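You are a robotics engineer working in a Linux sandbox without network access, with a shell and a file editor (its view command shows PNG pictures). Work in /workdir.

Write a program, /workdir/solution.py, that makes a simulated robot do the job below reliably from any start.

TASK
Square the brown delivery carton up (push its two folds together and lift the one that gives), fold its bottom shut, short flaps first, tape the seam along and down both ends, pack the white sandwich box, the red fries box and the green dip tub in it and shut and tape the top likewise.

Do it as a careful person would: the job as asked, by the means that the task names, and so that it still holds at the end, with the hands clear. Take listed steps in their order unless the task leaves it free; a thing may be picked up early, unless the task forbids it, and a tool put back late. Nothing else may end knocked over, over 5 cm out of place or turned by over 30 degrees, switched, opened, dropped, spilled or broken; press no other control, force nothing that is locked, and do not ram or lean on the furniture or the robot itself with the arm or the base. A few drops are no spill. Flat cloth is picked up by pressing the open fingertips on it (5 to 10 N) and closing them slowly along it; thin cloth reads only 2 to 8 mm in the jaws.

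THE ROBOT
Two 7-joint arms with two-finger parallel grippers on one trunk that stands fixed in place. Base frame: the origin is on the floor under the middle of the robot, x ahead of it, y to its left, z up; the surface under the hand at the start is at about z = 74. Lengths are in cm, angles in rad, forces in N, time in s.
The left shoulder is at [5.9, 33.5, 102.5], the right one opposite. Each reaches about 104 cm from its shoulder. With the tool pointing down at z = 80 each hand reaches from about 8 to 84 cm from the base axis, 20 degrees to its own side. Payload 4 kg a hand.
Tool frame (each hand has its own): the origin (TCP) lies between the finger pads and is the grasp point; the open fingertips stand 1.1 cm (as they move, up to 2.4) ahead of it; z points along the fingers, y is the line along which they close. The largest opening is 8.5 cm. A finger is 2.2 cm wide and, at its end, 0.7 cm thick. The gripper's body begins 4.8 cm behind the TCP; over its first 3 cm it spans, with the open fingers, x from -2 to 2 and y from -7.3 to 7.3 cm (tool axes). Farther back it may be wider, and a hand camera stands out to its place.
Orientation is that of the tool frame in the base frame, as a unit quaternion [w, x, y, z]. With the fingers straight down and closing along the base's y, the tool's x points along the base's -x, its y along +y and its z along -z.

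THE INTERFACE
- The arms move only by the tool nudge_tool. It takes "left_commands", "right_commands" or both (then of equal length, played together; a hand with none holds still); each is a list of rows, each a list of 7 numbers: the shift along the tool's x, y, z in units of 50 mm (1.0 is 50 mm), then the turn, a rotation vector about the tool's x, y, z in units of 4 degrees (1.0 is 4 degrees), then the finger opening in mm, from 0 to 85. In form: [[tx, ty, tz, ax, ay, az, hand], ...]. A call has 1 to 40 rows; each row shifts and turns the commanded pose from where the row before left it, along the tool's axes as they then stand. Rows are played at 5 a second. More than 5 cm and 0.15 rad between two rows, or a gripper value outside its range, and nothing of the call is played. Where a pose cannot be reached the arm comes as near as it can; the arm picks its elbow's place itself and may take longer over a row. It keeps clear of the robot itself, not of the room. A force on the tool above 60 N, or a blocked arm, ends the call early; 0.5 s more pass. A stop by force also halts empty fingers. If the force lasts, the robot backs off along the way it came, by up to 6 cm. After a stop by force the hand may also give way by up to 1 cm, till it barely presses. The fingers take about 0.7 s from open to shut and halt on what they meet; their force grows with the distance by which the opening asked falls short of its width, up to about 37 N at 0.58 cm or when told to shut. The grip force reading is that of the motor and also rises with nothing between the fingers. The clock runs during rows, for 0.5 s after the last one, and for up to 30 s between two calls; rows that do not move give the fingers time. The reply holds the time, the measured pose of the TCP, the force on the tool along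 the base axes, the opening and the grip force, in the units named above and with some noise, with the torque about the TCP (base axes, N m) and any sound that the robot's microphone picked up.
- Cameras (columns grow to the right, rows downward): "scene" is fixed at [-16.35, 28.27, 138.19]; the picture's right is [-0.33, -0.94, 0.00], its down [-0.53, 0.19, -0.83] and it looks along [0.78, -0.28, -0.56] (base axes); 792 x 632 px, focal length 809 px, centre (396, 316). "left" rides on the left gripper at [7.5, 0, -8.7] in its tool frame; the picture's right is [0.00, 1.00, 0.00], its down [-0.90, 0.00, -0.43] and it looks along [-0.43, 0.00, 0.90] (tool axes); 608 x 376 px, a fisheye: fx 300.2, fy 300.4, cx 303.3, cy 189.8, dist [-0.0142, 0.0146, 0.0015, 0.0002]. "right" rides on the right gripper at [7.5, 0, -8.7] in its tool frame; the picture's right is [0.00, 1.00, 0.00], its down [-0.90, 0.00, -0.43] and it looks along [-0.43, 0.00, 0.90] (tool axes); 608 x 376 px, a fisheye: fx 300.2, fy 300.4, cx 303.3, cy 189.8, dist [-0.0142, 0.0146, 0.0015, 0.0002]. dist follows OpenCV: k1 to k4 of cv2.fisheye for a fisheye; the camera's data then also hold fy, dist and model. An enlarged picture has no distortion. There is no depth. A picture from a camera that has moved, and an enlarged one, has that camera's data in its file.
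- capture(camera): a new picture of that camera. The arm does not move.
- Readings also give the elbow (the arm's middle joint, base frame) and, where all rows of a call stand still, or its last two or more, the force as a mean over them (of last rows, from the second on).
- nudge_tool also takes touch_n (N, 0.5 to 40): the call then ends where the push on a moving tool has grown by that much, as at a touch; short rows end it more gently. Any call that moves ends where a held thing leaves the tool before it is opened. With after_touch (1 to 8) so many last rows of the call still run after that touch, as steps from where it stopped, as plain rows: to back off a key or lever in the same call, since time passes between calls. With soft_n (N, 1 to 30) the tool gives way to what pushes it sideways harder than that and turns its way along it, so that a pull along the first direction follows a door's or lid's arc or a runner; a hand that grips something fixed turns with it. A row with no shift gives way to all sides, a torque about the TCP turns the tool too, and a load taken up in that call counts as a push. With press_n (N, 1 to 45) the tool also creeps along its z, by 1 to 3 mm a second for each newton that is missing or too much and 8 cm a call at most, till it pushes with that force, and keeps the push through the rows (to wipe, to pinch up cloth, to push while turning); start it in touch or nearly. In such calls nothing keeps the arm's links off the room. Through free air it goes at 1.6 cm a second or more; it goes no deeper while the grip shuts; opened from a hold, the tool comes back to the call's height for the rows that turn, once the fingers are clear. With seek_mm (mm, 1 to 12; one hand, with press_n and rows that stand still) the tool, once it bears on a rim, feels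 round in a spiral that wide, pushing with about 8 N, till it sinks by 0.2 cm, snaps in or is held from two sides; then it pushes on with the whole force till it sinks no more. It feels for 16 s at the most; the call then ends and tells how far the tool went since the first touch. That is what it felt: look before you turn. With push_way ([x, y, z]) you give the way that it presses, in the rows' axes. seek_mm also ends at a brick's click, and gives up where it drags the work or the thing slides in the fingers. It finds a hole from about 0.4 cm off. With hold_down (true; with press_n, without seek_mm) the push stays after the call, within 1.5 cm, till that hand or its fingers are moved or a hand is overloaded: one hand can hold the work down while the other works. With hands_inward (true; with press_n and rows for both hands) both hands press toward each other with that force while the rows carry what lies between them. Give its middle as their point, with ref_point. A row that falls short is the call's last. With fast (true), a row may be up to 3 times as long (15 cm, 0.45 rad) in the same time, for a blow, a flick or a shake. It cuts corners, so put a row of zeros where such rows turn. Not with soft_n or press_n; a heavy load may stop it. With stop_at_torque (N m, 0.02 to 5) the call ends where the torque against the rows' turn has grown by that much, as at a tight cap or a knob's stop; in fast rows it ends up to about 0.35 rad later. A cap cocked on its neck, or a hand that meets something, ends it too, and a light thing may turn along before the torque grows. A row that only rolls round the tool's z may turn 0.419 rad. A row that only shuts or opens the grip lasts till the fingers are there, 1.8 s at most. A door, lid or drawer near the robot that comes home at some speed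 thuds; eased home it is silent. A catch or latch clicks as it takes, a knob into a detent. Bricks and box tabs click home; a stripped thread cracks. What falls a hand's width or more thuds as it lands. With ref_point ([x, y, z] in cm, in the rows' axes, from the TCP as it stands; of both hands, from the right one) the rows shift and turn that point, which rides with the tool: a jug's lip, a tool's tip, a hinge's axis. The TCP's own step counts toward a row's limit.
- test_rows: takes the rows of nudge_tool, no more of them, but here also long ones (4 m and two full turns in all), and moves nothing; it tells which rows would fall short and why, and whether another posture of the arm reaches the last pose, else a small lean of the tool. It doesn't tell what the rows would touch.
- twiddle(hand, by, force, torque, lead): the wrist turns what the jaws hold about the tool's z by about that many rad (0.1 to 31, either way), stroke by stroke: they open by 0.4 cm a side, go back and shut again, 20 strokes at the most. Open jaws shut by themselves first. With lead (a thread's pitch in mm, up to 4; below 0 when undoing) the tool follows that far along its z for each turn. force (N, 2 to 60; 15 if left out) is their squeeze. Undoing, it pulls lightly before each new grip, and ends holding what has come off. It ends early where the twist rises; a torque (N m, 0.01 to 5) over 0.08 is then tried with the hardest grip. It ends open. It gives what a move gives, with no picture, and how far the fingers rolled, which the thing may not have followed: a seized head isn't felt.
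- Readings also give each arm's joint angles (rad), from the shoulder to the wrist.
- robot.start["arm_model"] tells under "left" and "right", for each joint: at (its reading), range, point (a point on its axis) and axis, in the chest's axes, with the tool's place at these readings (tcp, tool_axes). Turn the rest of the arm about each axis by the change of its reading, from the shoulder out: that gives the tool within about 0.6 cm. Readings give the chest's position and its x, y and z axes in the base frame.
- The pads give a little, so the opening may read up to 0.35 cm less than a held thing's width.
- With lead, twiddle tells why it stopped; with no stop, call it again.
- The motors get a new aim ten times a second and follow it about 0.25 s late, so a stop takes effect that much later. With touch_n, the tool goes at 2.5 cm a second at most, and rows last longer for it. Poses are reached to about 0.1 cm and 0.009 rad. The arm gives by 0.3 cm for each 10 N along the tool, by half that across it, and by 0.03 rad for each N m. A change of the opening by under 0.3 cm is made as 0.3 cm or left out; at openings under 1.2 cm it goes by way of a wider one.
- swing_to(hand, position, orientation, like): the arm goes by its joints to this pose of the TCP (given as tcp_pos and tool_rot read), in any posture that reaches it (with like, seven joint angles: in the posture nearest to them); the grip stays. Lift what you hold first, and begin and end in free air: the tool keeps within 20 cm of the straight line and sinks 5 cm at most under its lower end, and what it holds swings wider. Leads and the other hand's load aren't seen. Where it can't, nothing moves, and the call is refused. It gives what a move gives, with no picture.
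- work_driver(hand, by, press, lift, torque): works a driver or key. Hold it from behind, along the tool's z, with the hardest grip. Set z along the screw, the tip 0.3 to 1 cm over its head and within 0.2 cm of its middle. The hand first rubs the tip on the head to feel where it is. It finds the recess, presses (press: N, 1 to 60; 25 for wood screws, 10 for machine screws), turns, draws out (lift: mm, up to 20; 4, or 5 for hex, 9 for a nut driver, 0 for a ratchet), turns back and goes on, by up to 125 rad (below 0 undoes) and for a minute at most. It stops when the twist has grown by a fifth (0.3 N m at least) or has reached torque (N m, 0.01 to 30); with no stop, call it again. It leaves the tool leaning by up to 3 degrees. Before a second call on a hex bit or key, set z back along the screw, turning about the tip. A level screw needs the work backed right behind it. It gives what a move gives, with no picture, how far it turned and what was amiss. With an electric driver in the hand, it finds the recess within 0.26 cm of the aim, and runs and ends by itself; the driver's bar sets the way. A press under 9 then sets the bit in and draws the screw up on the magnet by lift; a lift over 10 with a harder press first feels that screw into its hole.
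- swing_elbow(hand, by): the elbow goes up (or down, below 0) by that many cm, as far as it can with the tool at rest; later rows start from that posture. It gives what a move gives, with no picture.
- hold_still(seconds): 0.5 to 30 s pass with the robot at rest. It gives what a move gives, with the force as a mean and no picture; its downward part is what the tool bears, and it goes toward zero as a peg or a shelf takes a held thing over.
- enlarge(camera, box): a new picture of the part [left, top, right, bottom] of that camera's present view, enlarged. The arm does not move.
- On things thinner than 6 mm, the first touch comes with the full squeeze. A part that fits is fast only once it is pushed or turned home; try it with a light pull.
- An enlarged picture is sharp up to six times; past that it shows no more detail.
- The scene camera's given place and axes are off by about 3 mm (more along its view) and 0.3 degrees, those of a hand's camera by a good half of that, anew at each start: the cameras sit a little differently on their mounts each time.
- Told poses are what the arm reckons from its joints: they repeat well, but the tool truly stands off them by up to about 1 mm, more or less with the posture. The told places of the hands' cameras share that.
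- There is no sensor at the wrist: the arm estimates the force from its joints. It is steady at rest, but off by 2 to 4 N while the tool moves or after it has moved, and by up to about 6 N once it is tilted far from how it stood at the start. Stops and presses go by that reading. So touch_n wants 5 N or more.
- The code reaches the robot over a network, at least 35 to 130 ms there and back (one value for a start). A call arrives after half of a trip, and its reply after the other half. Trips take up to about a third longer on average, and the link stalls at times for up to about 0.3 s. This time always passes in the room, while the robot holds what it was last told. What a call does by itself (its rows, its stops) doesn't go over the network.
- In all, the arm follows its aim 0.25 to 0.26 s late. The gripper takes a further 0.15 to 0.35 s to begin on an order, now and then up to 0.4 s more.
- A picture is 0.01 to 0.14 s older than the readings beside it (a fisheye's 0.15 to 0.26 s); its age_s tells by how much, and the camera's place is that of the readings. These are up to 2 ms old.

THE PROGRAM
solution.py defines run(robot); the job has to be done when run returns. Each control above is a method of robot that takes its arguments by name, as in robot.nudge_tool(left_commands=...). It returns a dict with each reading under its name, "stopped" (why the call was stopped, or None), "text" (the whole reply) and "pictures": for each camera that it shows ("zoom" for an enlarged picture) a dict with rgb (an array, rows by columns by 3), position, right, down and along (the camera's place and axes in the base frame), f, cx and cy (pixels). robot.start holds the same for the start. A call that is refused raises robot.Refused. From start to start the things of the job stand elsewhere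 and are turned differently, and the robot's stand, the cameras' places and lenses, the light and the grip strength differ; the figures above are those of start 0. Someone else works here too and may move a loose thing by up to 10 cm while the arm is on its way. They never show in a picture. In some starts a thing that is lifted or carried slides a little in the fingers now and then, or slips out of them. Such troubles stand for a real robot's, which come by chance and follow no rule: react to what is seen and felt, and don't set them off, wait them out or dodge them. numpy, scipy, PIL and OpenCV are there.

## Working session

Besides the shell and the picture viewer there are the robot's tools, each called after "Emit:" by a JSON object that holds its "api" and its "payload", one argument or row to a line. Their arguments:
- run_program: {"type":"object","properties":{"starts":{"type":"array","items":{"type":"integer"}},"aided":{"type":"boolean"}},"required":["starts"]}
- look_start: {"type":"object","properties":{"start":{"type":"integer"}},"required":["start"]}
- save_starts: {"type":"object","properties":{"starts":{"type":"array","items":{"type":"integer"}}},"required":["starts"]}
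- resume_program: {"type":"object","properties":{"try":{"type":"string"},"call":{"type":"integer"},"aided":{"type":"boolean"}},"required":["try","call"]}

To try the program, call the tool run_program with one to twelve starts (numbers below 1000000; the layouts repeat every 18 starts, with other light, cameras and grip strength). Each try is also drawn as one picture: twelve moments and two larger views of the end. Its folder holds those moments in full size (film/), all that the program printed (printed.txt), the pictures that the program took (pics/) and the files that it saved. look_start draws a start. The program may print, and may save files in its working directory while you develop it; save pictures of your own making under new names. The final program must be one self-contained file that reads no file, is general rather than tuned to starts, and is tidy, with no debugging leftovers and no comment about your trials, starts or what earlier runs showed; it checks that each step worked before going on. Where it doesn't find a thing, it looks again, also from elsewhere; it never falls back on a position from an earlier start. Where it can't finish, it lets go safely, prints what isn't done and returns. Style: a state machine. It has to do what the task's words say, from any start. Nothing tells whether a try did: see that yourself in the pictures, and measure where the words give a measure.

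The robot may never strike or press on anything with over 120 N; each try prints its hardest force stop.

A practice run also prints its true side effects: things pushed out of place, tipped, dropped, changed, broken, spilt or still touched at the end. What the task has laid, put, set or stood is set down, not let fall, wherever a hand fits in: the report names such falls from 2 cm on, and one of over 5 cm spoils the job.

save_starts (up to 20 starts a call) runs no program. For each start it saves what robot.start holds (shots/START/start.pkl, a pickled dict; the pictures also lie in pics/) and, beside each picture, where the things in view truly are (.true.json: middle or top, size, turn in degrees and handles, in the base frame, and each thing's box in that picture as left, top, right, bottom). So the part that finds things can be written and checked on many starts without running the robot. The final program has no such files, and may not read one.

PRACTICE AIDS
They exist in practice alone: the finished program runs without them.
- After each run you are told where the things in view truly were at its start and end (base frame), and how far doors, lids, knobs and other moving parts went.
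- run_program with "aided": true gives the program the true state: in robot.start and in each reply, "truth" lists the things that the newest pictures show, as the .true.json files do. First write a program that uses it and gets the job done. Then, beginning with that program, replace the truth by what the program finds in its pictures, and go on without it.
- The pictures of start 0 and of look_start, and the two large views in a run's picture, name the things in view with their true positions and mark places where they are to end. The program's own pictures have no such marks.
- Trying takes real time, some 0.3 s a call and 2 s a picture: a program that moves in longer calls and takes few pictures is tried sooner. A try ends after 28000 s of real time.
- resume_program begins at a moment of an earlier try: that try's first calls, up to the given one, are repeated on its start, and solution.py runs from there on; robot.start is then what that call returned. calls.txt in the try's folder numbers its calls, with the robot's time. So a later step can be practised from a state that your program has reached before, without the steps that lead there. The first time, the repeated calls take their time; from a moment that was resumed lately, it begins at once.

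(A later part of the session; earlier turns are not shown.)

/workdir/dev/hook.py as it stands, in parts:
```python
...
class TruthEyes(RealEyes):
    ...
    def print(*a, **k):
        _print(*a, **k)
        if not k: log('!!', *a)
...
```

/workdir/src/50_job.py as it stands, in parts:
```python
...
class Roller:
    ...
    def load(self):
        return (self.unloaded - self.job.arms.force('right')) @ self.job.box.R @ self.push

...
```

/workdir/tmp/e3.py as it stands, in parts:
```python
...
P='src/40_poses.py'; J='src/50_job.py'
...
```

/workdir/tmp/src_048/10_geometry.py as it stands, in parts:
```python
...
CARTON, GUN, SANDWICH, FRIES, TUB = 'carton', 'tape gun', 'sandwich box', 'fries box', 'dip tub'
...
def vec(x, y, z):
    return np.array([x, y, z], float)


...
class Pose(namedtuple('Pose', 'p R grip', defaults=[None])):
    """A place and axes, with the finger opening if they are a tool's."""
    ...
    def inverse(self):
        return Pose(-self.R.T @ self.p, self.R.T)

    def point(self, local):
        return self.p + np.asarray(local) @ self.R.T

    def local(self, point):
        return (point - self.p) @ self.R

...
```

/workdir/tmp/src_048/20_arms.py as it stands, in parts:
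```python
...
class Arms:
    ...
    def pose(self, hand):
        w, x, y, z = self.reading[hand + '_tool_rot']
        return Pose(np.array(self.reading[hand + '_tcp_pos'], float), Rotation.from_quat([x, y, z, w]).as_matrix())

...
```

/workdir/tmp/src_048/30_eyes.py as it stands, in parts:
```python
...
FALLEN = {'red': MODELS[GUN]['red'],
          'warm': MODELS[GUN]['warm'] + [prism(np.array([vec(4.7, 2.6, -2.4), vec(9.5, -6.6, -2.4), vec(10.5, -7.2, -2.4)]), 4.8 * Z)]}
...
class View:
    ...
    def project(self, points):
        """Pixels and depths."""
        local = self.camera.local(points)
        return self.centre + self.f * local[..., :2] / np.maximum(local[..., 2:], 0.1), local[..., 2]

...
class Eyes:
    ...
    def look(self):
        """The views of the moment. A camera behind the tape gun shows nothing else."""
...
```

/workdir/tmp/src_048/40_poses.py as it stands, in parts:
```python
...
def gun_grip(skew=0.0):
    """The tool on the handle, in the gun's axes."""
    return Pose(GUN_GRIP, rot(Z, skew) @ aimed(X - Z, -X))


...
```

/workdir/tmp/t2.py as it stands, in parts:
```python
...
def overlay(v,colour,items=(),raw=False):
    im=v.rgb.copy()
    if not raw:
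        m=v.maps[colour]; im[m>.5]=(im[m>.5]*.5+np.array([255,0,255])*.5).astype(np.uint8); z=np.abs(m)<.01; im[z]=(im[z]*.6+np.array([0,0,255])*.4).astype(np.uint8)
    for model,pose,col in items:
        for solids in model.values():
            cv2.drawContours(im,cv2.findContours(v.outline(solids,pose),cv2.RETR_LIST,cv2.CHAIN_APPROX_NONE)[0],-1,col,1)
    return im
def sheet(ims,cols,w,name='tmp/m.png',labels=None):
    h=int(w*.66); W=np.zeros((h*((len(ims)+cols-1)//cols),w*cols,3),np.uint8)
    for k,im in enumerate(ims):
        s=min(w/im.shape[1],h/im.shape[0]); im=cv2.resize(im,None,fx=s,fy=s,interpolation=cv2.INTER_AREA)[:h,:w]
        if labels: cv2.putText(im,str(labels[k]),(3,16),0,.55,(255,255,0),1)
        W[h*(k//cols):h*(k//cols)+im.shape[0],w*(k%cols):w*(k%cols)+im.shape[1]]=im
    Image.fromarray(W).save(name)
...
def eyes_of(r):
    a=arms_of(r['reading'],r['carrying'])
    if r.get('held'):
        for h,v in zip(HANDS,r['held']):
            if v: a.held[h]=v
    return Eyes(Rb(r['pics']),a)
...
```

```bash
cd /workdir && python - <<'E'
import pickle,glob,cv2,numpy as np
from scipy.spatial.transform import Rotation
fs=sorted(glob.glob('runs/*/look_*_hand.pkl'))
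tiles=[]
for f in fs:
    r=pickle.load(open(f,'rb'))
    if r['name']!='tape gun': continue
    t=r['truth']['red tape gun']
    print(f[5:],np.round(r['inhand'],1),t['tilt'],r['where'])
    im=cv2.imdecode(r['pics']['right']['png'],1)[:,:,::-1]
    im=cv2.resize(np.ascontiguousarray(im),(304,188)); cv2.putText(im,f"{np.round(r['inhand'],1)} {t['tilt']}",(4,14),0,.45,(0,255,255),1)
    tiles.append(im)
print(t)
tiles=tiles[-25:]
while len(tiles)%5: tiles.append(0*tiles[0])
cv2.imwrite('tmp/m.png',np.vstack([np.hstack(tiles[i:i+5]) for i in range(0,len(tiles),5)]))
E
```

```text
024_start1/look_0105_hand.pkl [-3.8  1.7  4.2] 2 fetch_gun:306
024_start1/look_0370_hand.pkl [-3.8  1.8  4.1] 2 fetch_gun:306
024_start10/look_0106_hand.pkl [-3.7  1.8  4.1] 0 fetch_gun:306
024_start10/look_0125_hand.pkl [-3.6  1.8  4. ] 1 fetch_gun:306
024_start10/look_0138_hand.pkl [-3.2  1.6  4.1] 90 stick_tape:340<tape:322
024_start10/look_0338_hand.pkl [-3.9  1.8  4.1] 0 fetch_gun:306
024_start10/look_0340_hand.pkl [ 1.4 -2.6 11.8] 0 rise:67<fetch_gun:307
024_start10/look_0358_hand.pkl [-3.6  1.7  4. ] 0 fetch_gun:306
024_start12/look_0117_hand.pkl [-3.9  1.7  4.1] 1 fetch_gun:306
024_start12/look_0151_hand.pkl [-3.1  3.   3.5] 76 cut_tape:362<tape:330
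024_start12/look_0154_hand.pkl [-5.1  1.7  2.8] 78 cut_tape:364<tape:330
024_start12/look_0167_hand.pkl [-4.7  1.7  3.9] 3 return_gun:373
024_start12/look_0354_hand.pkl [-3.9  1.7  4.2] 2 fetch_gun:306
024_start12/look_0386_hand.pkl [-3.1  3.   3.8] 78 cut_tape:362<tape:330
024_start12/look_0389_hand.pkl [-2.9  3.3  3.5] 74 cut_tape:364<tape:330
024_start12/look_0391_hand.pkl [-4.7  1.7  2.7] 76 cut_tape:364<tape:330
024_start12/look_0397_hand.pkl [-4.3  1.7  3.9] 2 return_gun:373
024_start15/look_0101_hand.pkl [-3.9  1.7  4.1] 1 fetch_gun:306
024_start15/look_0135_hand.pkl [-3.3  3.   3.5] 77 cut_tape:362<tape:330
024_start15/look_0138_hand.pkl [-4.9  1.6  2.2] 75 cut_tape:364<tape:330
024_start17/look_0102_hand.pkl [-3.9  1.8  4.2] 1 fetch_gun:306
024_start17/look_0109_hand.pkl [15.5  2.4 -3. ] 0 close_in:84<fetch_gun:298
024_start17/look_0113_hand.pkl [0.9 1.9 8.9] 0 close_in:84<fetch_gun:298
024_start17/look_0117_hand.pkl [-3.9  1.9  4.1] 0 fetch_gun:300
024_start17/look_0334_hand.pkl [-4.   1.8  4.1] 0 fetch_gun:306
024_start17/look_0337_hand.pkl [-3.9  1.7  4.5] 92 close_in:84<find_carton:104
024_start17/look_0375_hand.pkl [-3.4  1.8  4.8] 5 return_gun:373
024_start2/look_0106_hand.pkl [-3.2  1.8  4.1] 1 fetch_gun:306
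024_start2/look_0113_hand.pkl [21.4 15.2 -9.1] 174 close_in:84<fetch_gun:298
024_start2/look_0117_hand.pkl [1.3 1.8 9.2] 174 close_in:84<fetch_gun:298
024_start2/look_0121_hand.pkl [-4.8  3.2  3.8] 138 fetch_gun:300
024_start2/look_0123_hand.pkl [-4.7  6.3  5.2] 174 fetch_gun:301
024_start4/look_0102_hand.pkl [-3.8  1.7  4.1] 1 fetch_gun:306
024_start5/look_0102_hand.pkl [-3.9  1.8  4.1] 0 fetch_gun:306
024_start5/look_0329_hand.pkl [-3.9  1.8  4.2] 0 fetch_gun:306
024_start7/look_0116_hand.pkl [-4.   1.7  4.1] 0 fetch_gun:306
025_start7/look_0002_hand.pkl [-4.   1.8  3.8] 68 
025_start7/look_0004_hand.pkl [-3.7  1.8  4.2] 40 
025_start7/look_0021_hand.pkl [-3.4  1.8  4.7] 89 
025_start7/look_0023_hand.pkl [-3.8  1.7  5. ] 109 
026_start12/look_0002_hand.pkl [-4.   1.8  4.1] 91 experiment:729
032_start0/look_0073_hand.pkl [-3.9  1.7  4.1] 0 fetch_gun:372
032_start0/look_0136_hand.pkl [-3.8  1.8  4.2] 0 fetch_gun:372
032_start1/look_0054_hand.pkl [-3.8  1.7  4.2] 1 fetch_gun:372
032_start11/look_0049_hand.pkl [-4.   1.8  4.2] 1 fetch_gun:372
032_start12/look_0053_hand.pkl [-3.9  1.8  4. ] 1 fetch_gun:372
032_start12/look_0097_hand.pkl [-3.9  1.7  4.1] 1 fetch_gun:372
032_start12/look_0125_hand.pkl [-3.9  1.7  4.1] 1 fetch_gun:372
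032_start14/look_0062_hand.pkl [-3.8  1.7  4.1] 0 fetch_gun:372
032_start14/look_0091_hand.pkl [-3.9  1.7  4.2] 0 fetch_gun:372
032_start17/look_0063_hand.pkl [-3.5  1.8  4.2] 0 fetch_gun:372
032_start2/look_0051_hand.pkl [-3.4  1.8  4.2] 0 fetch_gun:372
032_start4/look_0049_hand.pkl [-3.7  1.7  4.2] 2 fetch_gun:372
032_start5/look_0047_hand.pkl [-3.9  1.8  4.1] 0 fetch_gun:372
032_start5/look_0067_hand.pkl [-3.5  1.8  4.4] 0 fetch_gun:372
032_start7/look_0055_hand.pkl [-4.   1.8  4.1] 0 fetch_gun:372
032_start7/look_0057_hand.pkl [-3.4  1.8  5.2] 97 tape:864
032_start8/look_0049_hand.pkl [-3.6  1.7  4. ] 0 fetch_gun:372
032_start9/look_0056_hand.pkl [-3.9  1.7  4.1] 0 fetch_gun:372
{'name': 'red tape gun', 'centre': [64.5, -68.7, 79.8], 'size': [30.7, 12.5, 5.8], 'yaw': 17.0, 'tilt': 0, 'foot_top_z': [76.9, 82.7], 'handles': [[56.1, -73.1, 79.8]]}
```

View /workdir/tmp/m.png

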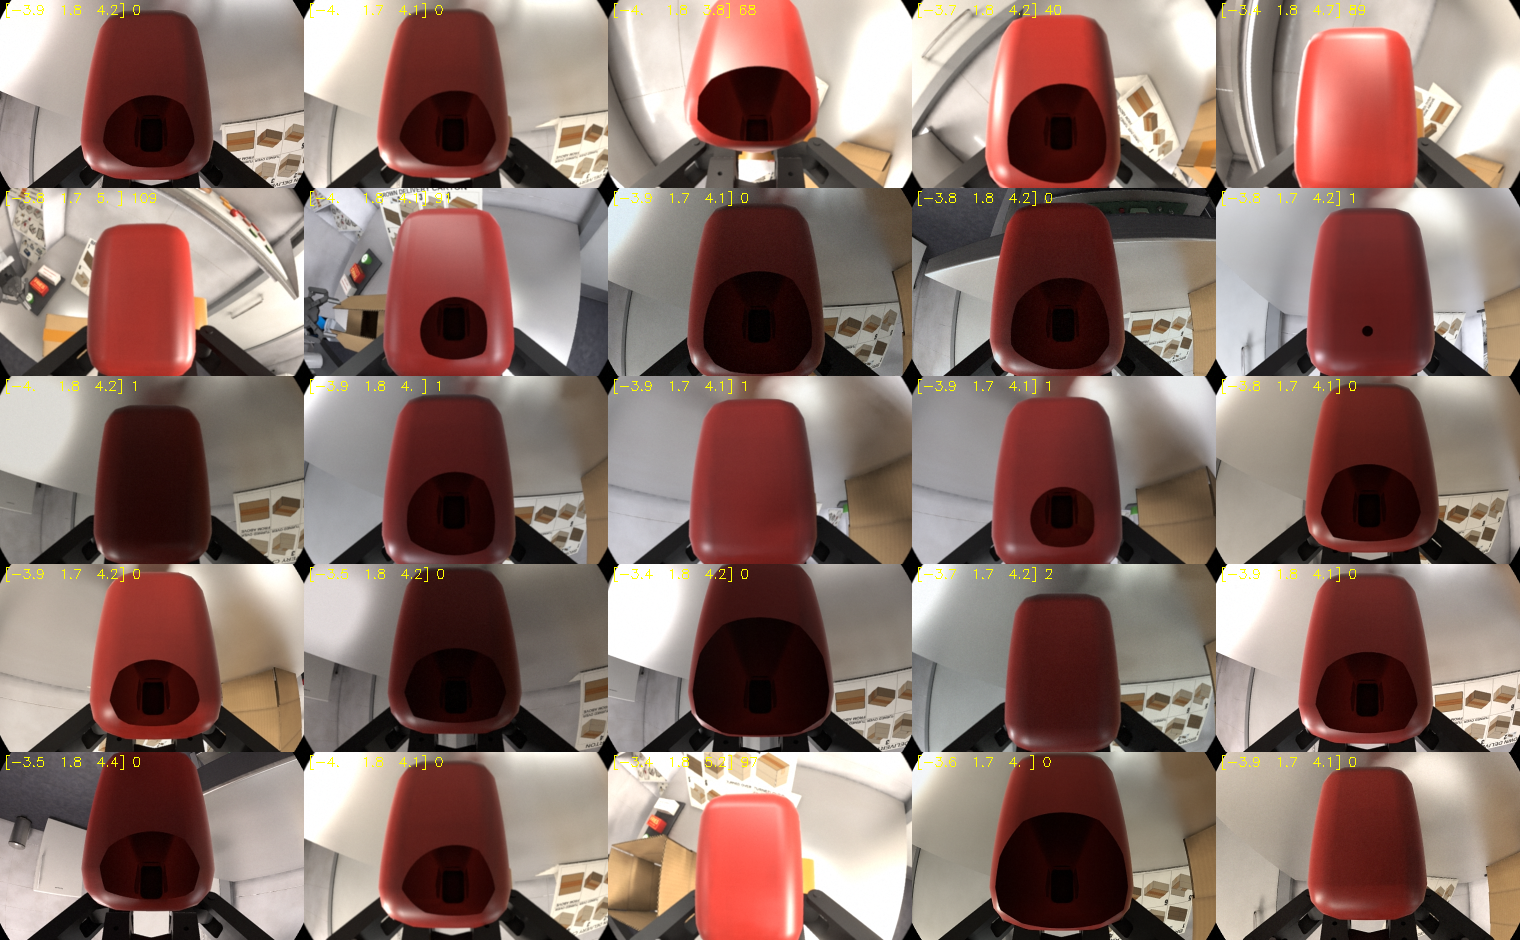

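```bash
cd /workdir && cat dev/v0.py && cat vt.sh && cat > dev/v60.py <<'E'
recs=[]
for f in sorted(glob.glob('runs/0[345]*/look_*_carton.pkl')):
    r=pickle.load(open(f,'rb'))
    if r['carrying']['right']==GUN and 'red tape gun' in r['truth']:
        t=r['truth']['red tape gun']; g=r['reading']; w,x,y,z=g['right_tool_rot']; P=Pose(np.array(g['right_tcp_pos']),Rotation.from_quat([x,y,z,w]).as_matrix())
        G=P@gun_grip().inverse()
        c=G.local(np.array(t['centre'])); h=G.local(np.array(t['handles'][0]))
        recs.append(f); print(f[5:],'red tape gun' in r['fresh'],np.round(c,1),np.round(h,1),t['tilt'],g['right_finger_force'],round(G.p[2],0))
pickle.dump(recs,open('tmp/upright.pkl','wb'))
E
./vt.sh v60 | tail -130
```

```text
import pickle,json,time,sys,glob
from PIL import Image
np.set_printoptions(precision=2,suppress=True,linewidth=200)
L=json.load(open('dev/layouts.json'))
TN = {SANDWICH: 'white sandwich box', FRIES: 'red fries box', TUB: 'green dip tub', GUN: 'red tape gun', CARTON:'brown delivery carton'}
class R: pass
ST0=pickle.load(open("shots/0/start.pkl","rb"))
def arms_of(reading,carrying=None):
    r=R(); r.start={**ST0,**reading}; a=Arms(r,None)
    if carrying:
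        a.carrying=carrying
        for h,t in carrying.items():
            if t: a.held[h]=gun_grip() if t==GUN else food_grip(t,36 if t==TUB else 5)
    return a
def overlay(v,colour,items=(),raw=False):
    im=v.rgb.copy()
    if not raw:
        m=v.maps[colour]; im[m>.5]=(im[m>.5]*.5+np.array([255,0,255])*.5).astype(np.uint8); z=np.abs(m)<.01; im[z]=(im[z]*.6+np.array([0,0,255])*.4).astype(np.uint8)
    for model,pose,col in items:
        for solids in model.values():
            cv2.drawContours(im,cv2.findContours(v.outline(solids,pose),cv2.RETR_LIST,cv2.CHAIN_APPROX_NONE)[0],-1,col,1)
    return im
def sheet(ims,cols,w,name='tmp/m.png',labels=None):
    h=int(w*.66); W=np.zeros((h*((len(ims)+cols-1)//cols),w*cols,3),np.uint8)
    for k,im in enumerate(ims):
        s=min(w/im.shape[1],h/im.shape[0]); im=cv2.resize(im,None,fx=s,fy=s,interpolation=cv2.INTER_AREA)[:h,:w]
        if labels: cv2.putText(im,str(labels[k]),(3,16),0,.55,(255,255,0),1)
        W[h*(k//cols):h*(k//cols)+im.shape[0],w*(k%cols):w*(k%cols)+im.shape[1]]=im
    Image.fromarray(W).save(name)
def start_views(s):
    st=pickle.load(open(f'shots/{s}/start.pkl','rb')); a=arms_of(st)
    return [View(st['pictures'][c],a) for c in ('scene','left','right')]

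def unplain(v):
    if isinstance(v,tuple) and v and isinstance(v[0],str) and v[0]=='Pose': return Pose(v[1],v[2])
    if isinstance(v,tuple) and v and isinstance(v[0],str) and v[0]=='Shape': return Shape(*v[1:])
    if isinstance(v,list): return [unplain(x) for x in v]
    return v
def load(f):
    r=pickle.load(open(f,'rb'))
    for k in ('guess','shape','shapes','held'):
        if k in r: r[k]=unplain(r[k])
    for p in r['pics'].values(): p['rgb']=cv2.imdecode(p['png'],1)
    return r
class Rb:
    def __init__(s,pics): s.pics=pics
    def capture(s,camera): return {'pictures':s.pics}
def eyes_of(r):
    a=arms_of(r['reading'],r['carrying'])
    if r.get('held'):
        for h,v in zip(HANDS,r['held']):
            if v: a.held[h]=v
    return Eyes(Rb(r['pics']),a)
#!/bin/bash
cd /workdir; n=$1; shift; cat src/10_geometry.py src/20_arms.py src/3*.py src/40_poses.py dev/v0.py dev/$n.py > tmp/t_$n.py; python3 tmp/t_$n.py "$@"
035_start201/look_0157_carton.pkl True [-3.2 -1.  -0.2] [-12.6  -2.8  -0.3] 89 28.6 98.0
035_start201/look_0390_carton.pkl True [-3.4 -1.1 -0.1] [-12.7  -2.8  -0.2] 90 29.3 89.0
035_start202/look_0126_carton.pkl True [-3.9 -1.1 -0.2] [-13.2  -2.8  -0.1] 91 26.6 98.0
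035_start202/look_0372_carton.pkl True [-3.7 -1.1 -1. ] [-12.9  -2.7  -0.1] 95 26.5 89.0
035_start202/look_0450_carton.pkl True [-3.6 -1.  -0.2] [-12.9  -2.8  -0. ] 91 26.3 89.0
035_start203/look_0117_carton.pkl True [-3.4 -1.1 -0.2] [-12.8  -2.8  -0.2] 90 40.4 98.0
035_start203/look_0343_carton.pkl True [-3.5 -1.  -0. ] [-12.8  -2.9  -0.1] 89 40.7 89.0
035_start204/look_0119_carton.pkl True [-3.6 -1.  -0. ] [-13.   -2.7  -0. ] 90 40.0 98.0
035_start204/look_0365_carton.pkl True [-3.3 -1.  -1.1] [-12.6  -2.7  -1. ] 90 39.9 89.0
035_start208/look_0114_carton.pkl True [-3.7 -1.  -0.2] [-13.1  -2.8  -0.2] 89 33.6 98.0
035_start208/look_0347_carton.pkl True [-3.7 -1.  -0.1] [-13.   -2.8  -0. ] 90 33.7 89.0
035_start209/look_0114_carton.pkl True [-3.2 -1.1  0. ] [-12.5  -2.8   0.1] 90 22.2 98.0
035_start211/look_0119_carton.pkl True [-3.5 -1.  -0.1] [-12.9  -2.8  -0.1] 90 32.9 98.0
035_start211/look_0376_carton.pkl True [-3.3 -1.1 -0. ] [-12.7  -2.8  -0. ] 90 32.5 89.0
035_start213/look_0117_carton.pkl True [-3.9 -1.  -0. ] [-13.3  -2.8  -0.1] 90 41.6 98.0
035_start213/look_0378_carton.pkl True [-3.9 -1.  -0. ] [-13.2  -2.8  -0. ] 90 41.8 89.0
035_start214/look_0148_carton.pkl True [-3.5 -1.1 -0.3] [-12.9  -2.8  -0.3] 90 36.0 98.0
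035_start214/look_0377_carton.pkl True [-3.4 -1.1 -0.4] [-12.8  -2.8  -0. ] 92 35.7 89.0
035_start215/look_0131_carton.pkl True [-4.  -1.1 -0.7] [-13.4  -2.8  -0.6] 90 28.4 98.0
035_start216/look_0125_carton.pkl True [-3.7 -1.  -0. ] [-13.1  -2.7  -0. ] 90 36.9 98.0
035_start216/look_0356_carton.pkl True [-3.6 -1.  -0.2] [-13.   -2.7  -0.2] 90 36.9 89.0
039_start250/look_0143_carton.pkl True [-3.2 -1.1 -0.2] [-12.6  -2.8  -0.3] 90 38.7 98.0
039_start252/look_0112_carton.pkl True [-3.7 -1.1 -0.3] [-13.1  -2.8  -0.3] 90 36.0 98.0
039_start253/look_0114_carton.pkl True [-3.1 -1.2 -0.2] [-12.5  -2.9  -0.2] 90 38.5 98.0
039_start254/look_0118_carton.pkl True [-4.1 -1.1 -0.4] [-13.4  -2.9  -0.5] 90 40.5 98.0
039_start255/look_0146_carton.pkl True [-3.6 -1.1 -0.2] [-13.   -2.8  -0.3] 90 42.7 98.0
039_start257/look_0118_carton.pkl True [-3.3 -1.1 -0.2] [-12.8  -2.9  -0.1] 90 35.7 98.0
039_start259/look_0123_carton.pkl True [-3.7 -1.  -0. ] [-13.1  -2.8  -0. ] 90 39.6 97.0
039_start261/look_0119_carton.pkl True [-3.5 -1.  -0.1] [-12.9  -2.8  -0.2] 90 27.1 98.0
039_start263/look_0112_carton.pkl True [-3.3 -1.  -0.8] [-12.5  -2.8  -0.1] 95 36.2 98.0
039_start263/look_0205_carton.pkl True [-3.9 -1.1 -0.4] [-13.2  -2.8  -0. ] 92 35.9 98.0
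039_start264/look_0115_carton.pkl True [-3.5 -1.1 -0.1] [-12.9  -2.8  -0.1] 90 31.0 98.0
039_start265/look_0119_carton.pkl True [-3.2 -1.1 -0.5] [-12.5  -2.8  -0.4] 91 27.8 98.0
039_start266/look_0124_carton.pkl True [-3.6 -1.  -0.3] [-13.   -2.8  -0.2] 90 30.6 98.0
041_start252/look_0271_carton.pkl True [-3.9 -1.  -0.1] [-13.2  -2.9  -0.1] 90 35.9 98.0
041_start252/look_0274_carton.pkl True [-3.9 -1.  -0.1] [-13.2  -2.9  -0.1] 90 36.1 98.0
041_start253/look_0245_carton.pkl True [-3.7 -1.1 -0.5] [-13.   -2.9  -0.5] 90 39.0 98.0
041_start253/look_0248_carton.pkl True [-3.7 -1.1 -0.5] [-13.   -2.9  -0.5] 90 38.7 98.0
041_start256/look_0223_carton.pkl True [-3.4 -1.1 -0.3] [-12.9  -2.8  -0.3] 90 31.1 98.0
041_start259/look_0227_carton.pkl True [-3.2 -1.  -0.1] [-12.5  -2.8  -0.1] 90 40.0 98.0
041_start259/look_0230_carton.pkl True [-3.2 -1.  -0.1] [-12.5  -2.8  -0.1] 90 39.6 98.0
041_start260/look_0238_carton.pkl True [-3.4 -0.9  0. ] [-12.7  -2.7   0. ] 90 26.0 98.0
041_start261/look_0230_carton.pkl True [-3.1 -1.  -0.5] [-12.5  -2.8  -0.5] 90 26.9 98.0
041_start261/look_0233_carton.pkl True [-3.1 -1.  -0.5] [-12.5  -2.8  -0.5] 90 26.9 98.0
042_start252/look_0115_carton.pkl True [-3.2 -1.  -0.3] [-12.6  -2.8  -0.1] 91 35.9 98.0
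042_start252/look_0347_carton.pkl True [-3.7 -1.1 -0.2] [-13.1  -2.8  -0.2] 91 35.7 89.0
042_start257/look_0117_carton.pkl True [-3.4 -1.1 -0.2] [-12.8  -2.9  -0.1] 90 36.1 98.0
042_start263/look_0114_carton.pkl True [-3.7 -1.  -0.2] [-13.1  -2.8  -0.2] 90 35.1 98.0
042_start263/look_0363_carton.pkl True [-3.6 -1.1 -0.1] [-13.   -2.7  -0.1] 90 36.1 89.0
042_start270/look_0112_carton.pkl True [-3.3 -1.1 -0.2] [-12.6  -2.8  -0.1] 91 24.2 98.0
042_start270/look_0347_carton.pkl True [-3.3 -1.  -0.3] [-12.7  -2.8  -0.1] 91 23.9 89.0
042_start271/look_0120_carton.pkl True [-3.4 -1.1 -0.1] [-12.7  -2.8  -0.2] 90 42.8 98.0
042_start271/look_0408_carton.pkl True [-3.4 -1.  -0. ] [-12.8  -2.8  -0. ] 90 43.0 89.0
042_start273/look_0162_carton.pkl True [-4.  -1.1 -0.2] [-13.3  -2.8  -0.2] 90 39.5 98.0
042_start273/look_0433_carton.pkl True [-3.8 -1.  -0.1] [-13.2  -2.8  -0.2] 90 39.6 89.0
042_start274/look_0121_carton.pkl True [-3.3 -1.  -0.4] [-12.7  -2.7  -0. ] 92 19.6 98.0
042_start274/look_0363_carton.pkl True [-3.4 -1.  -0.3] [-12.7  -2.8  -0. ] 92 19.8 89.0
042_start275/look_0117_carton.pkl True [-3.4 -1.  -0.6] [-12.8  -2.8  -0. ] 93 38.7 98.0
042_start275/look_0371_carton.pkl True [-3.4 -1.1 -0.4] [-12.8  -2.8  -0.1] 92 38.2 89.0
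042_start276/look_0121_carton.pkl True [-3.6 -1.  -0. ] [-13.1  -2.8  -0.1] 90 43.0 98.0
042_start276/look_0374_carton.pkl True [-3.5 -1.  -0. ] [-12.9  -2.8  -0. ] 89 42.8 89.0
042_start277/look_0124_carton.pkl True [-3.3 -1.1 -0.1] [-12.7  -2.8  -0.2] 90 35.8 98.0
042_start277/look_0405_carton.pkl True [-3.3 -1.1 -0.2] [-12.6  -2.9  -0.1] 90 36.4 89.0
042_start278/look_0119_carton.pkl True [-3.9 -1.1 -0. ] [-13.2  -2.8  -0.1] 90 37.5 98.0
043_start257/look_0117_carton.pkl True [-3.3 -1.2 -0.2] [-12.7  -2.8  -0.1] 90 36.3 98.0
043_start257/look_0365_carton.pkl True [-3.5 -1.1 -0.2] [-12.9  -2.8  -0.2] 90 35.9 89.0
043_start272/look_0116_carton.pkl True [-3.7 -1.  -0.1] [-13.   -2.8   0.1] 91 20.6 98.0
043_start273/look_0139_carton.pkl True [-4.1 -1.1 -0.4] [-13.4  -2.8  -0.4] 90 40.6 98.0
043_start273/look_0383_carton.pkl True [-3.8 -1.  -0.2] [-13.1  -2.8  -0.1] 90 39.5 89.0
043_start278/look_0119_carton.pkl True [-4.  -1.1 -0.3] [-13.4  -2.8  -0.2] 90 37.0 98.0
043_start278/look_0398_carton.pkl True [-3.9 -1.2 -0.2] [-13.2  -2.9  -0.2] 90 37.6 89.0
043_start279/look_0117_carton.pkl True [-3.4 -1.1 -0.3] [-12.8  -2.8   0. ] 91 21.8 98.0
043_start279/look_0380_carton.pkl True [-3.2 -1.  -0.3] [-12.5  -2.8  -0. ] 91 21.6 89.0
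043_start280/look_0115_carton.pkl True [-3.6 -1.  -0.4] [-12.9  -2.8  -0.4] 90 23.4 98.0
043_start280/look_0350_carton.pkl True [-3.5 -1.  -0.3] [-12.9  -2.8  -0.1] 91 24.2 89.0
043_start281/look_0116_carton.pkl True [-3.8 -1.1 -0.2] [-13.1  -2.8  -0.2] 90 39.3 98.0
043_start281/look_0349_carton.pkl True [-3.8 -1.1 -0.2] [-13.2  -2.8  -0.2] 90 39.0 89.0
043_start282/look_0117_carton.pkl True [-3.7 -1.1 -0.3] [-13.1  -2.9  -0.2] 90 29.7 98.0
043_start282/look_0371_carton.pkl True [-3.5 -1.2 -0.1] [-12.8  -2.9  -0.2] 90 30.0 89.0
043_start283/look_0119_carton.pkl True [-3.6 -1.  -0.3] [-12.9  -2.8  -0.3] 90 33.0 98.0
043_start283/look_0369_carton.pkl True [-3.4 -1.1 -0.2] [-12.7  -2.8  -0.1] 90 33.0 89.0
043_start284/look_0153_carton.pkl True [-3.8 -1.  -0.4] [-13.1  -2.8  -0. ] 93 19.8 98.0
043_start285/look_0117_carton.pkl True [-3.4 -1.1 -0.1] [-12.7  -2.8  -0.1] 90 40.2 98.0
043_start285/look_0469_carton.pkl True [-3.6 -1.1 -0.1] [-12.9  -2.8  -0.1] 90 39.8 89.0
043_start286/look_0143_carton.pkl True [-3.7 -1.1 -0.2] [-13.1  -2.8  -0.2] 90 39.0 98.0
043_start286/look_0378_carton.pkl True [-3.6 -1.  -0.2] [-12.9  -2.8  -0.1] 91 38.9 89.0
051_start296/look_0119_carton.pkl True [-2.7 -1.1 -1. ] [-12.   -2.8  -0.2] 94 22.8 98.0
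```

```bash
cd /workdir && cat > dev/v61.py <<'E'
fs=['035_start202/look_0372','039_start263/look_0112','051_start296/look_0119','035_start204/look_0365','043_start281/look_0116','043_start281/look_0349']
ims=[]
for f in fs:
    r=load(f'runs/{f}_carton.pkl'); e=eyes_of(r); G=e.arms.pose('right')@gun_grip().inverse()
    for v in e.look()[::-1]:
        ims.append(overlay(v,'warm',[(FALLEN,G,(0,255,0))],raw=True))
sheet(ims[0::2]+ims[1::2],3,560)
E
./vt.sh v61
```

```text
(no output)
```

View /workdir/tmp/m.png

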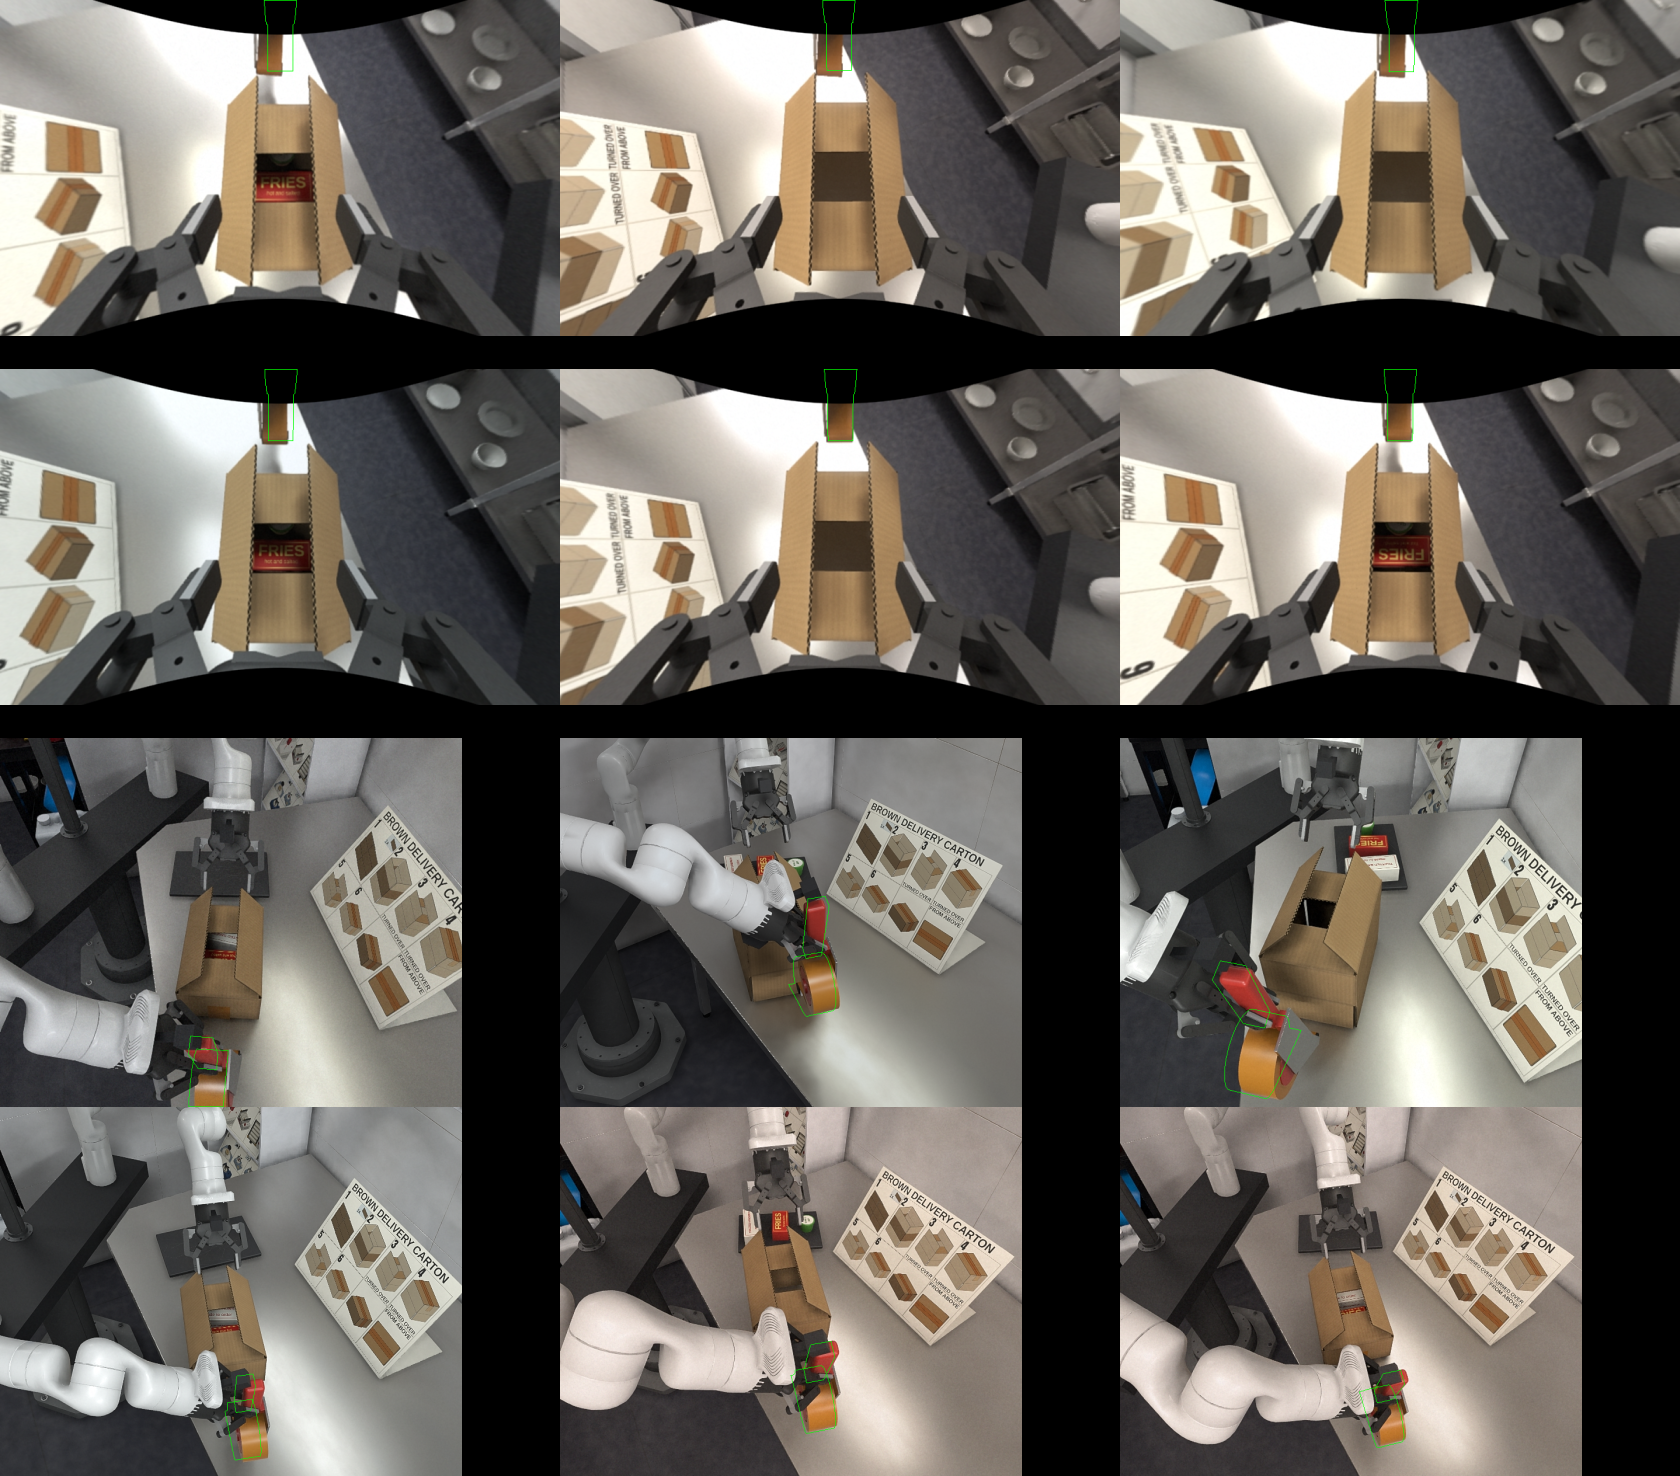

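```bash
cd /workdir && cat > dev/v62.py <<'E'
fs=pickle.load(open('tmp/upright.pkl','rb'))
fs=[f for i,f in enumerate(fs) if i%4==0]+['runs/035_start202/look_0372_carton.pkl','runs/039_start263/look_0112_carton.pkl','runs/051_start296/look_0119_carton.pkl']
ims=[]
for f in fs:
    r=load(f); e=eyes_of(r); G=e.arms.pose('right')@gun_grip().inverse(); v=e.look()[1]
    im=cv2.resize(v.rgb,None,fx=3,fy=3,interpolation=cv2.INTER_CUBIC)
    for p in ([10.5,-6],[10.5,-7.2],[9.3,-6],[7,-6],[5,-6],[0,-5.4]):
        for z in (-2.4,2.4):
            q=v.project(G.point(vec(*p,z)))[0]*3+1; cv2.circle(im,tuple(int(x) for x in q),2,(0,255,0),-1)
    ims.append(im[100:420,1200-240:1200+240])
print(G.local(v.camera.p))
sheet(ims,5,330,labels=[f[5:17] for f in fs])
E
./vt.sh v62; sed -n '/^def on_long_flaps/,/^def taping/p' src/40_poses.py; grep -n "COURSE =" -A2 src/50_job.py; sed -n '/def close_in/,/def slide/p;/def find_carton/,/def survey/p' src/50_job.py
```

```text
[-13.87 -39.15   0.02]
def on_long_flaps(deck, height, grip=80):
    """Open fingers with a tip over each long flap."""
    axes = rot(Y, -40) @ aimed(-Z, X)
    return Pose(vec(-5.5, 0, deck + height) - axes @ vec(-1.1, 0, 1.3), axes, grip)


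def beside_seam(deck, height):
    """Shut fingers on the far flap, out of the tape gun's way."""
    axes = rot(Z, -32) @ rot(Y, -47) @ aimed(-Z, X)
    return pushing(axes, vec(-6.5, 6.2, deck + height), -Z)


def holding(deck):
    """The left hand's way while the tape is laid, in short."""
    return [on_long_flaps(deck, 12), on_long_flaps(deck, 0), beside_seam(deck, 0)]


def watching(hand, deck):
    """A camera on the carton from beyond the hand's end of it."""
    if hand == 'left':
        return Pose(vec(-23, -2, deck + 7), aimed(vec(1, 0.1, -0.4), Z), 85)
    return Pose(vec(18, -5, deck + 12), rot(X, 25) @ rot(Y, 20) @ aimed(-Z, X), 85)


def overlooking(hand, point):
    """In the base's axes: a camera high over the point."""
    return within_reach(hand, Pose(vec(point[0] - 6, point[1], TABLE + 36), rot(Y, -30) @ aimed(-Z, X), 85))


def parked(hand):
    """In the base's axes: a hand out of the other's way."""
    return Pose(vec(32, -50 * SIDE[hand], TABLE + 31), rot(Y, -28) @ aimed(-Z, X))


def taping(x, z, lean):
48:    COURSE = [(23, -10, -TAIL), (13, -32, -TAIL), (11, 8, 1), (-12, 28, 1), (-13, 58, -TAIL)]     # of the roller, in short
49-
50-    def __init__(self, robot):
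    def close_in(self, name, place, find, ways, near=2.0):
        """Go to the start of the ways that suit a thing's place and look, till it is seen in that place."""
        for attempt in range(6):
            hovering = {hand: [within_reach(hand, way[0], REACH), *way[1:]] for hand, way in ways(place).items()}
            self.arms.travel(**hovering)
            seen = find(place)
            if seen and place.gap(seen)[0] < near and place.gap(seen)[1] < 4 * near:
                return seen
            place = seen or self.look_around(name, place, find, list(hovering))
            if name == CARTON:
                self.box = place
        raise Trouble(f'the {name} does not stay in one place')

    def look_around(self, name, place, find, hands):
        """Look for a thing again from higher up and from other sides."""
        for offset in (vec(-8, 0, 0), vec(-4, 9, 0), vec(-4, -9, 0), vec(18, 6, 0), vec(14, -18, 0)):
            self.arms.travel(**{hand: overlooking(hand, place.p + offset - 16 * SIDE[hand] * (len(hands) - 1) * Y) for hand in hands})
            seen = find(place)
            if seen:
                return seen
        raise Trouble(f'the {name} is not to be seen')

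    def slide(self, name, place, hands, handy):
    def find_carton(self, near=2.0, **ways):
        """Go to the start of ways given in the carton's axes and see where it stands."""
        self.box = self.close_in(CARTON, self.box, lambda guess: self.eyes.carton(guess, self.shape),
                                 lambda box: {hand: [box @ pose for pose in listed(way)] for hand, way in ways.items()}, near)

    def watch(self):
        """Turn both hands' cameras on the carton."""
        self.arms.travel(**{hand: within_reach(hand, self.box @ watching(hand, self.deck)) for hand in HANDS})

    def looks_like(self, *shapes):
        """Take on the likeliest of the shapes and tell if it is the first."""
        self.shape, self.box = self.eyes.likeliest(self.box, shapes)
        return self.shape == shapes[0]

    # ------------------------------------------------------------------------- finding and squaring

    def survey(self):
```

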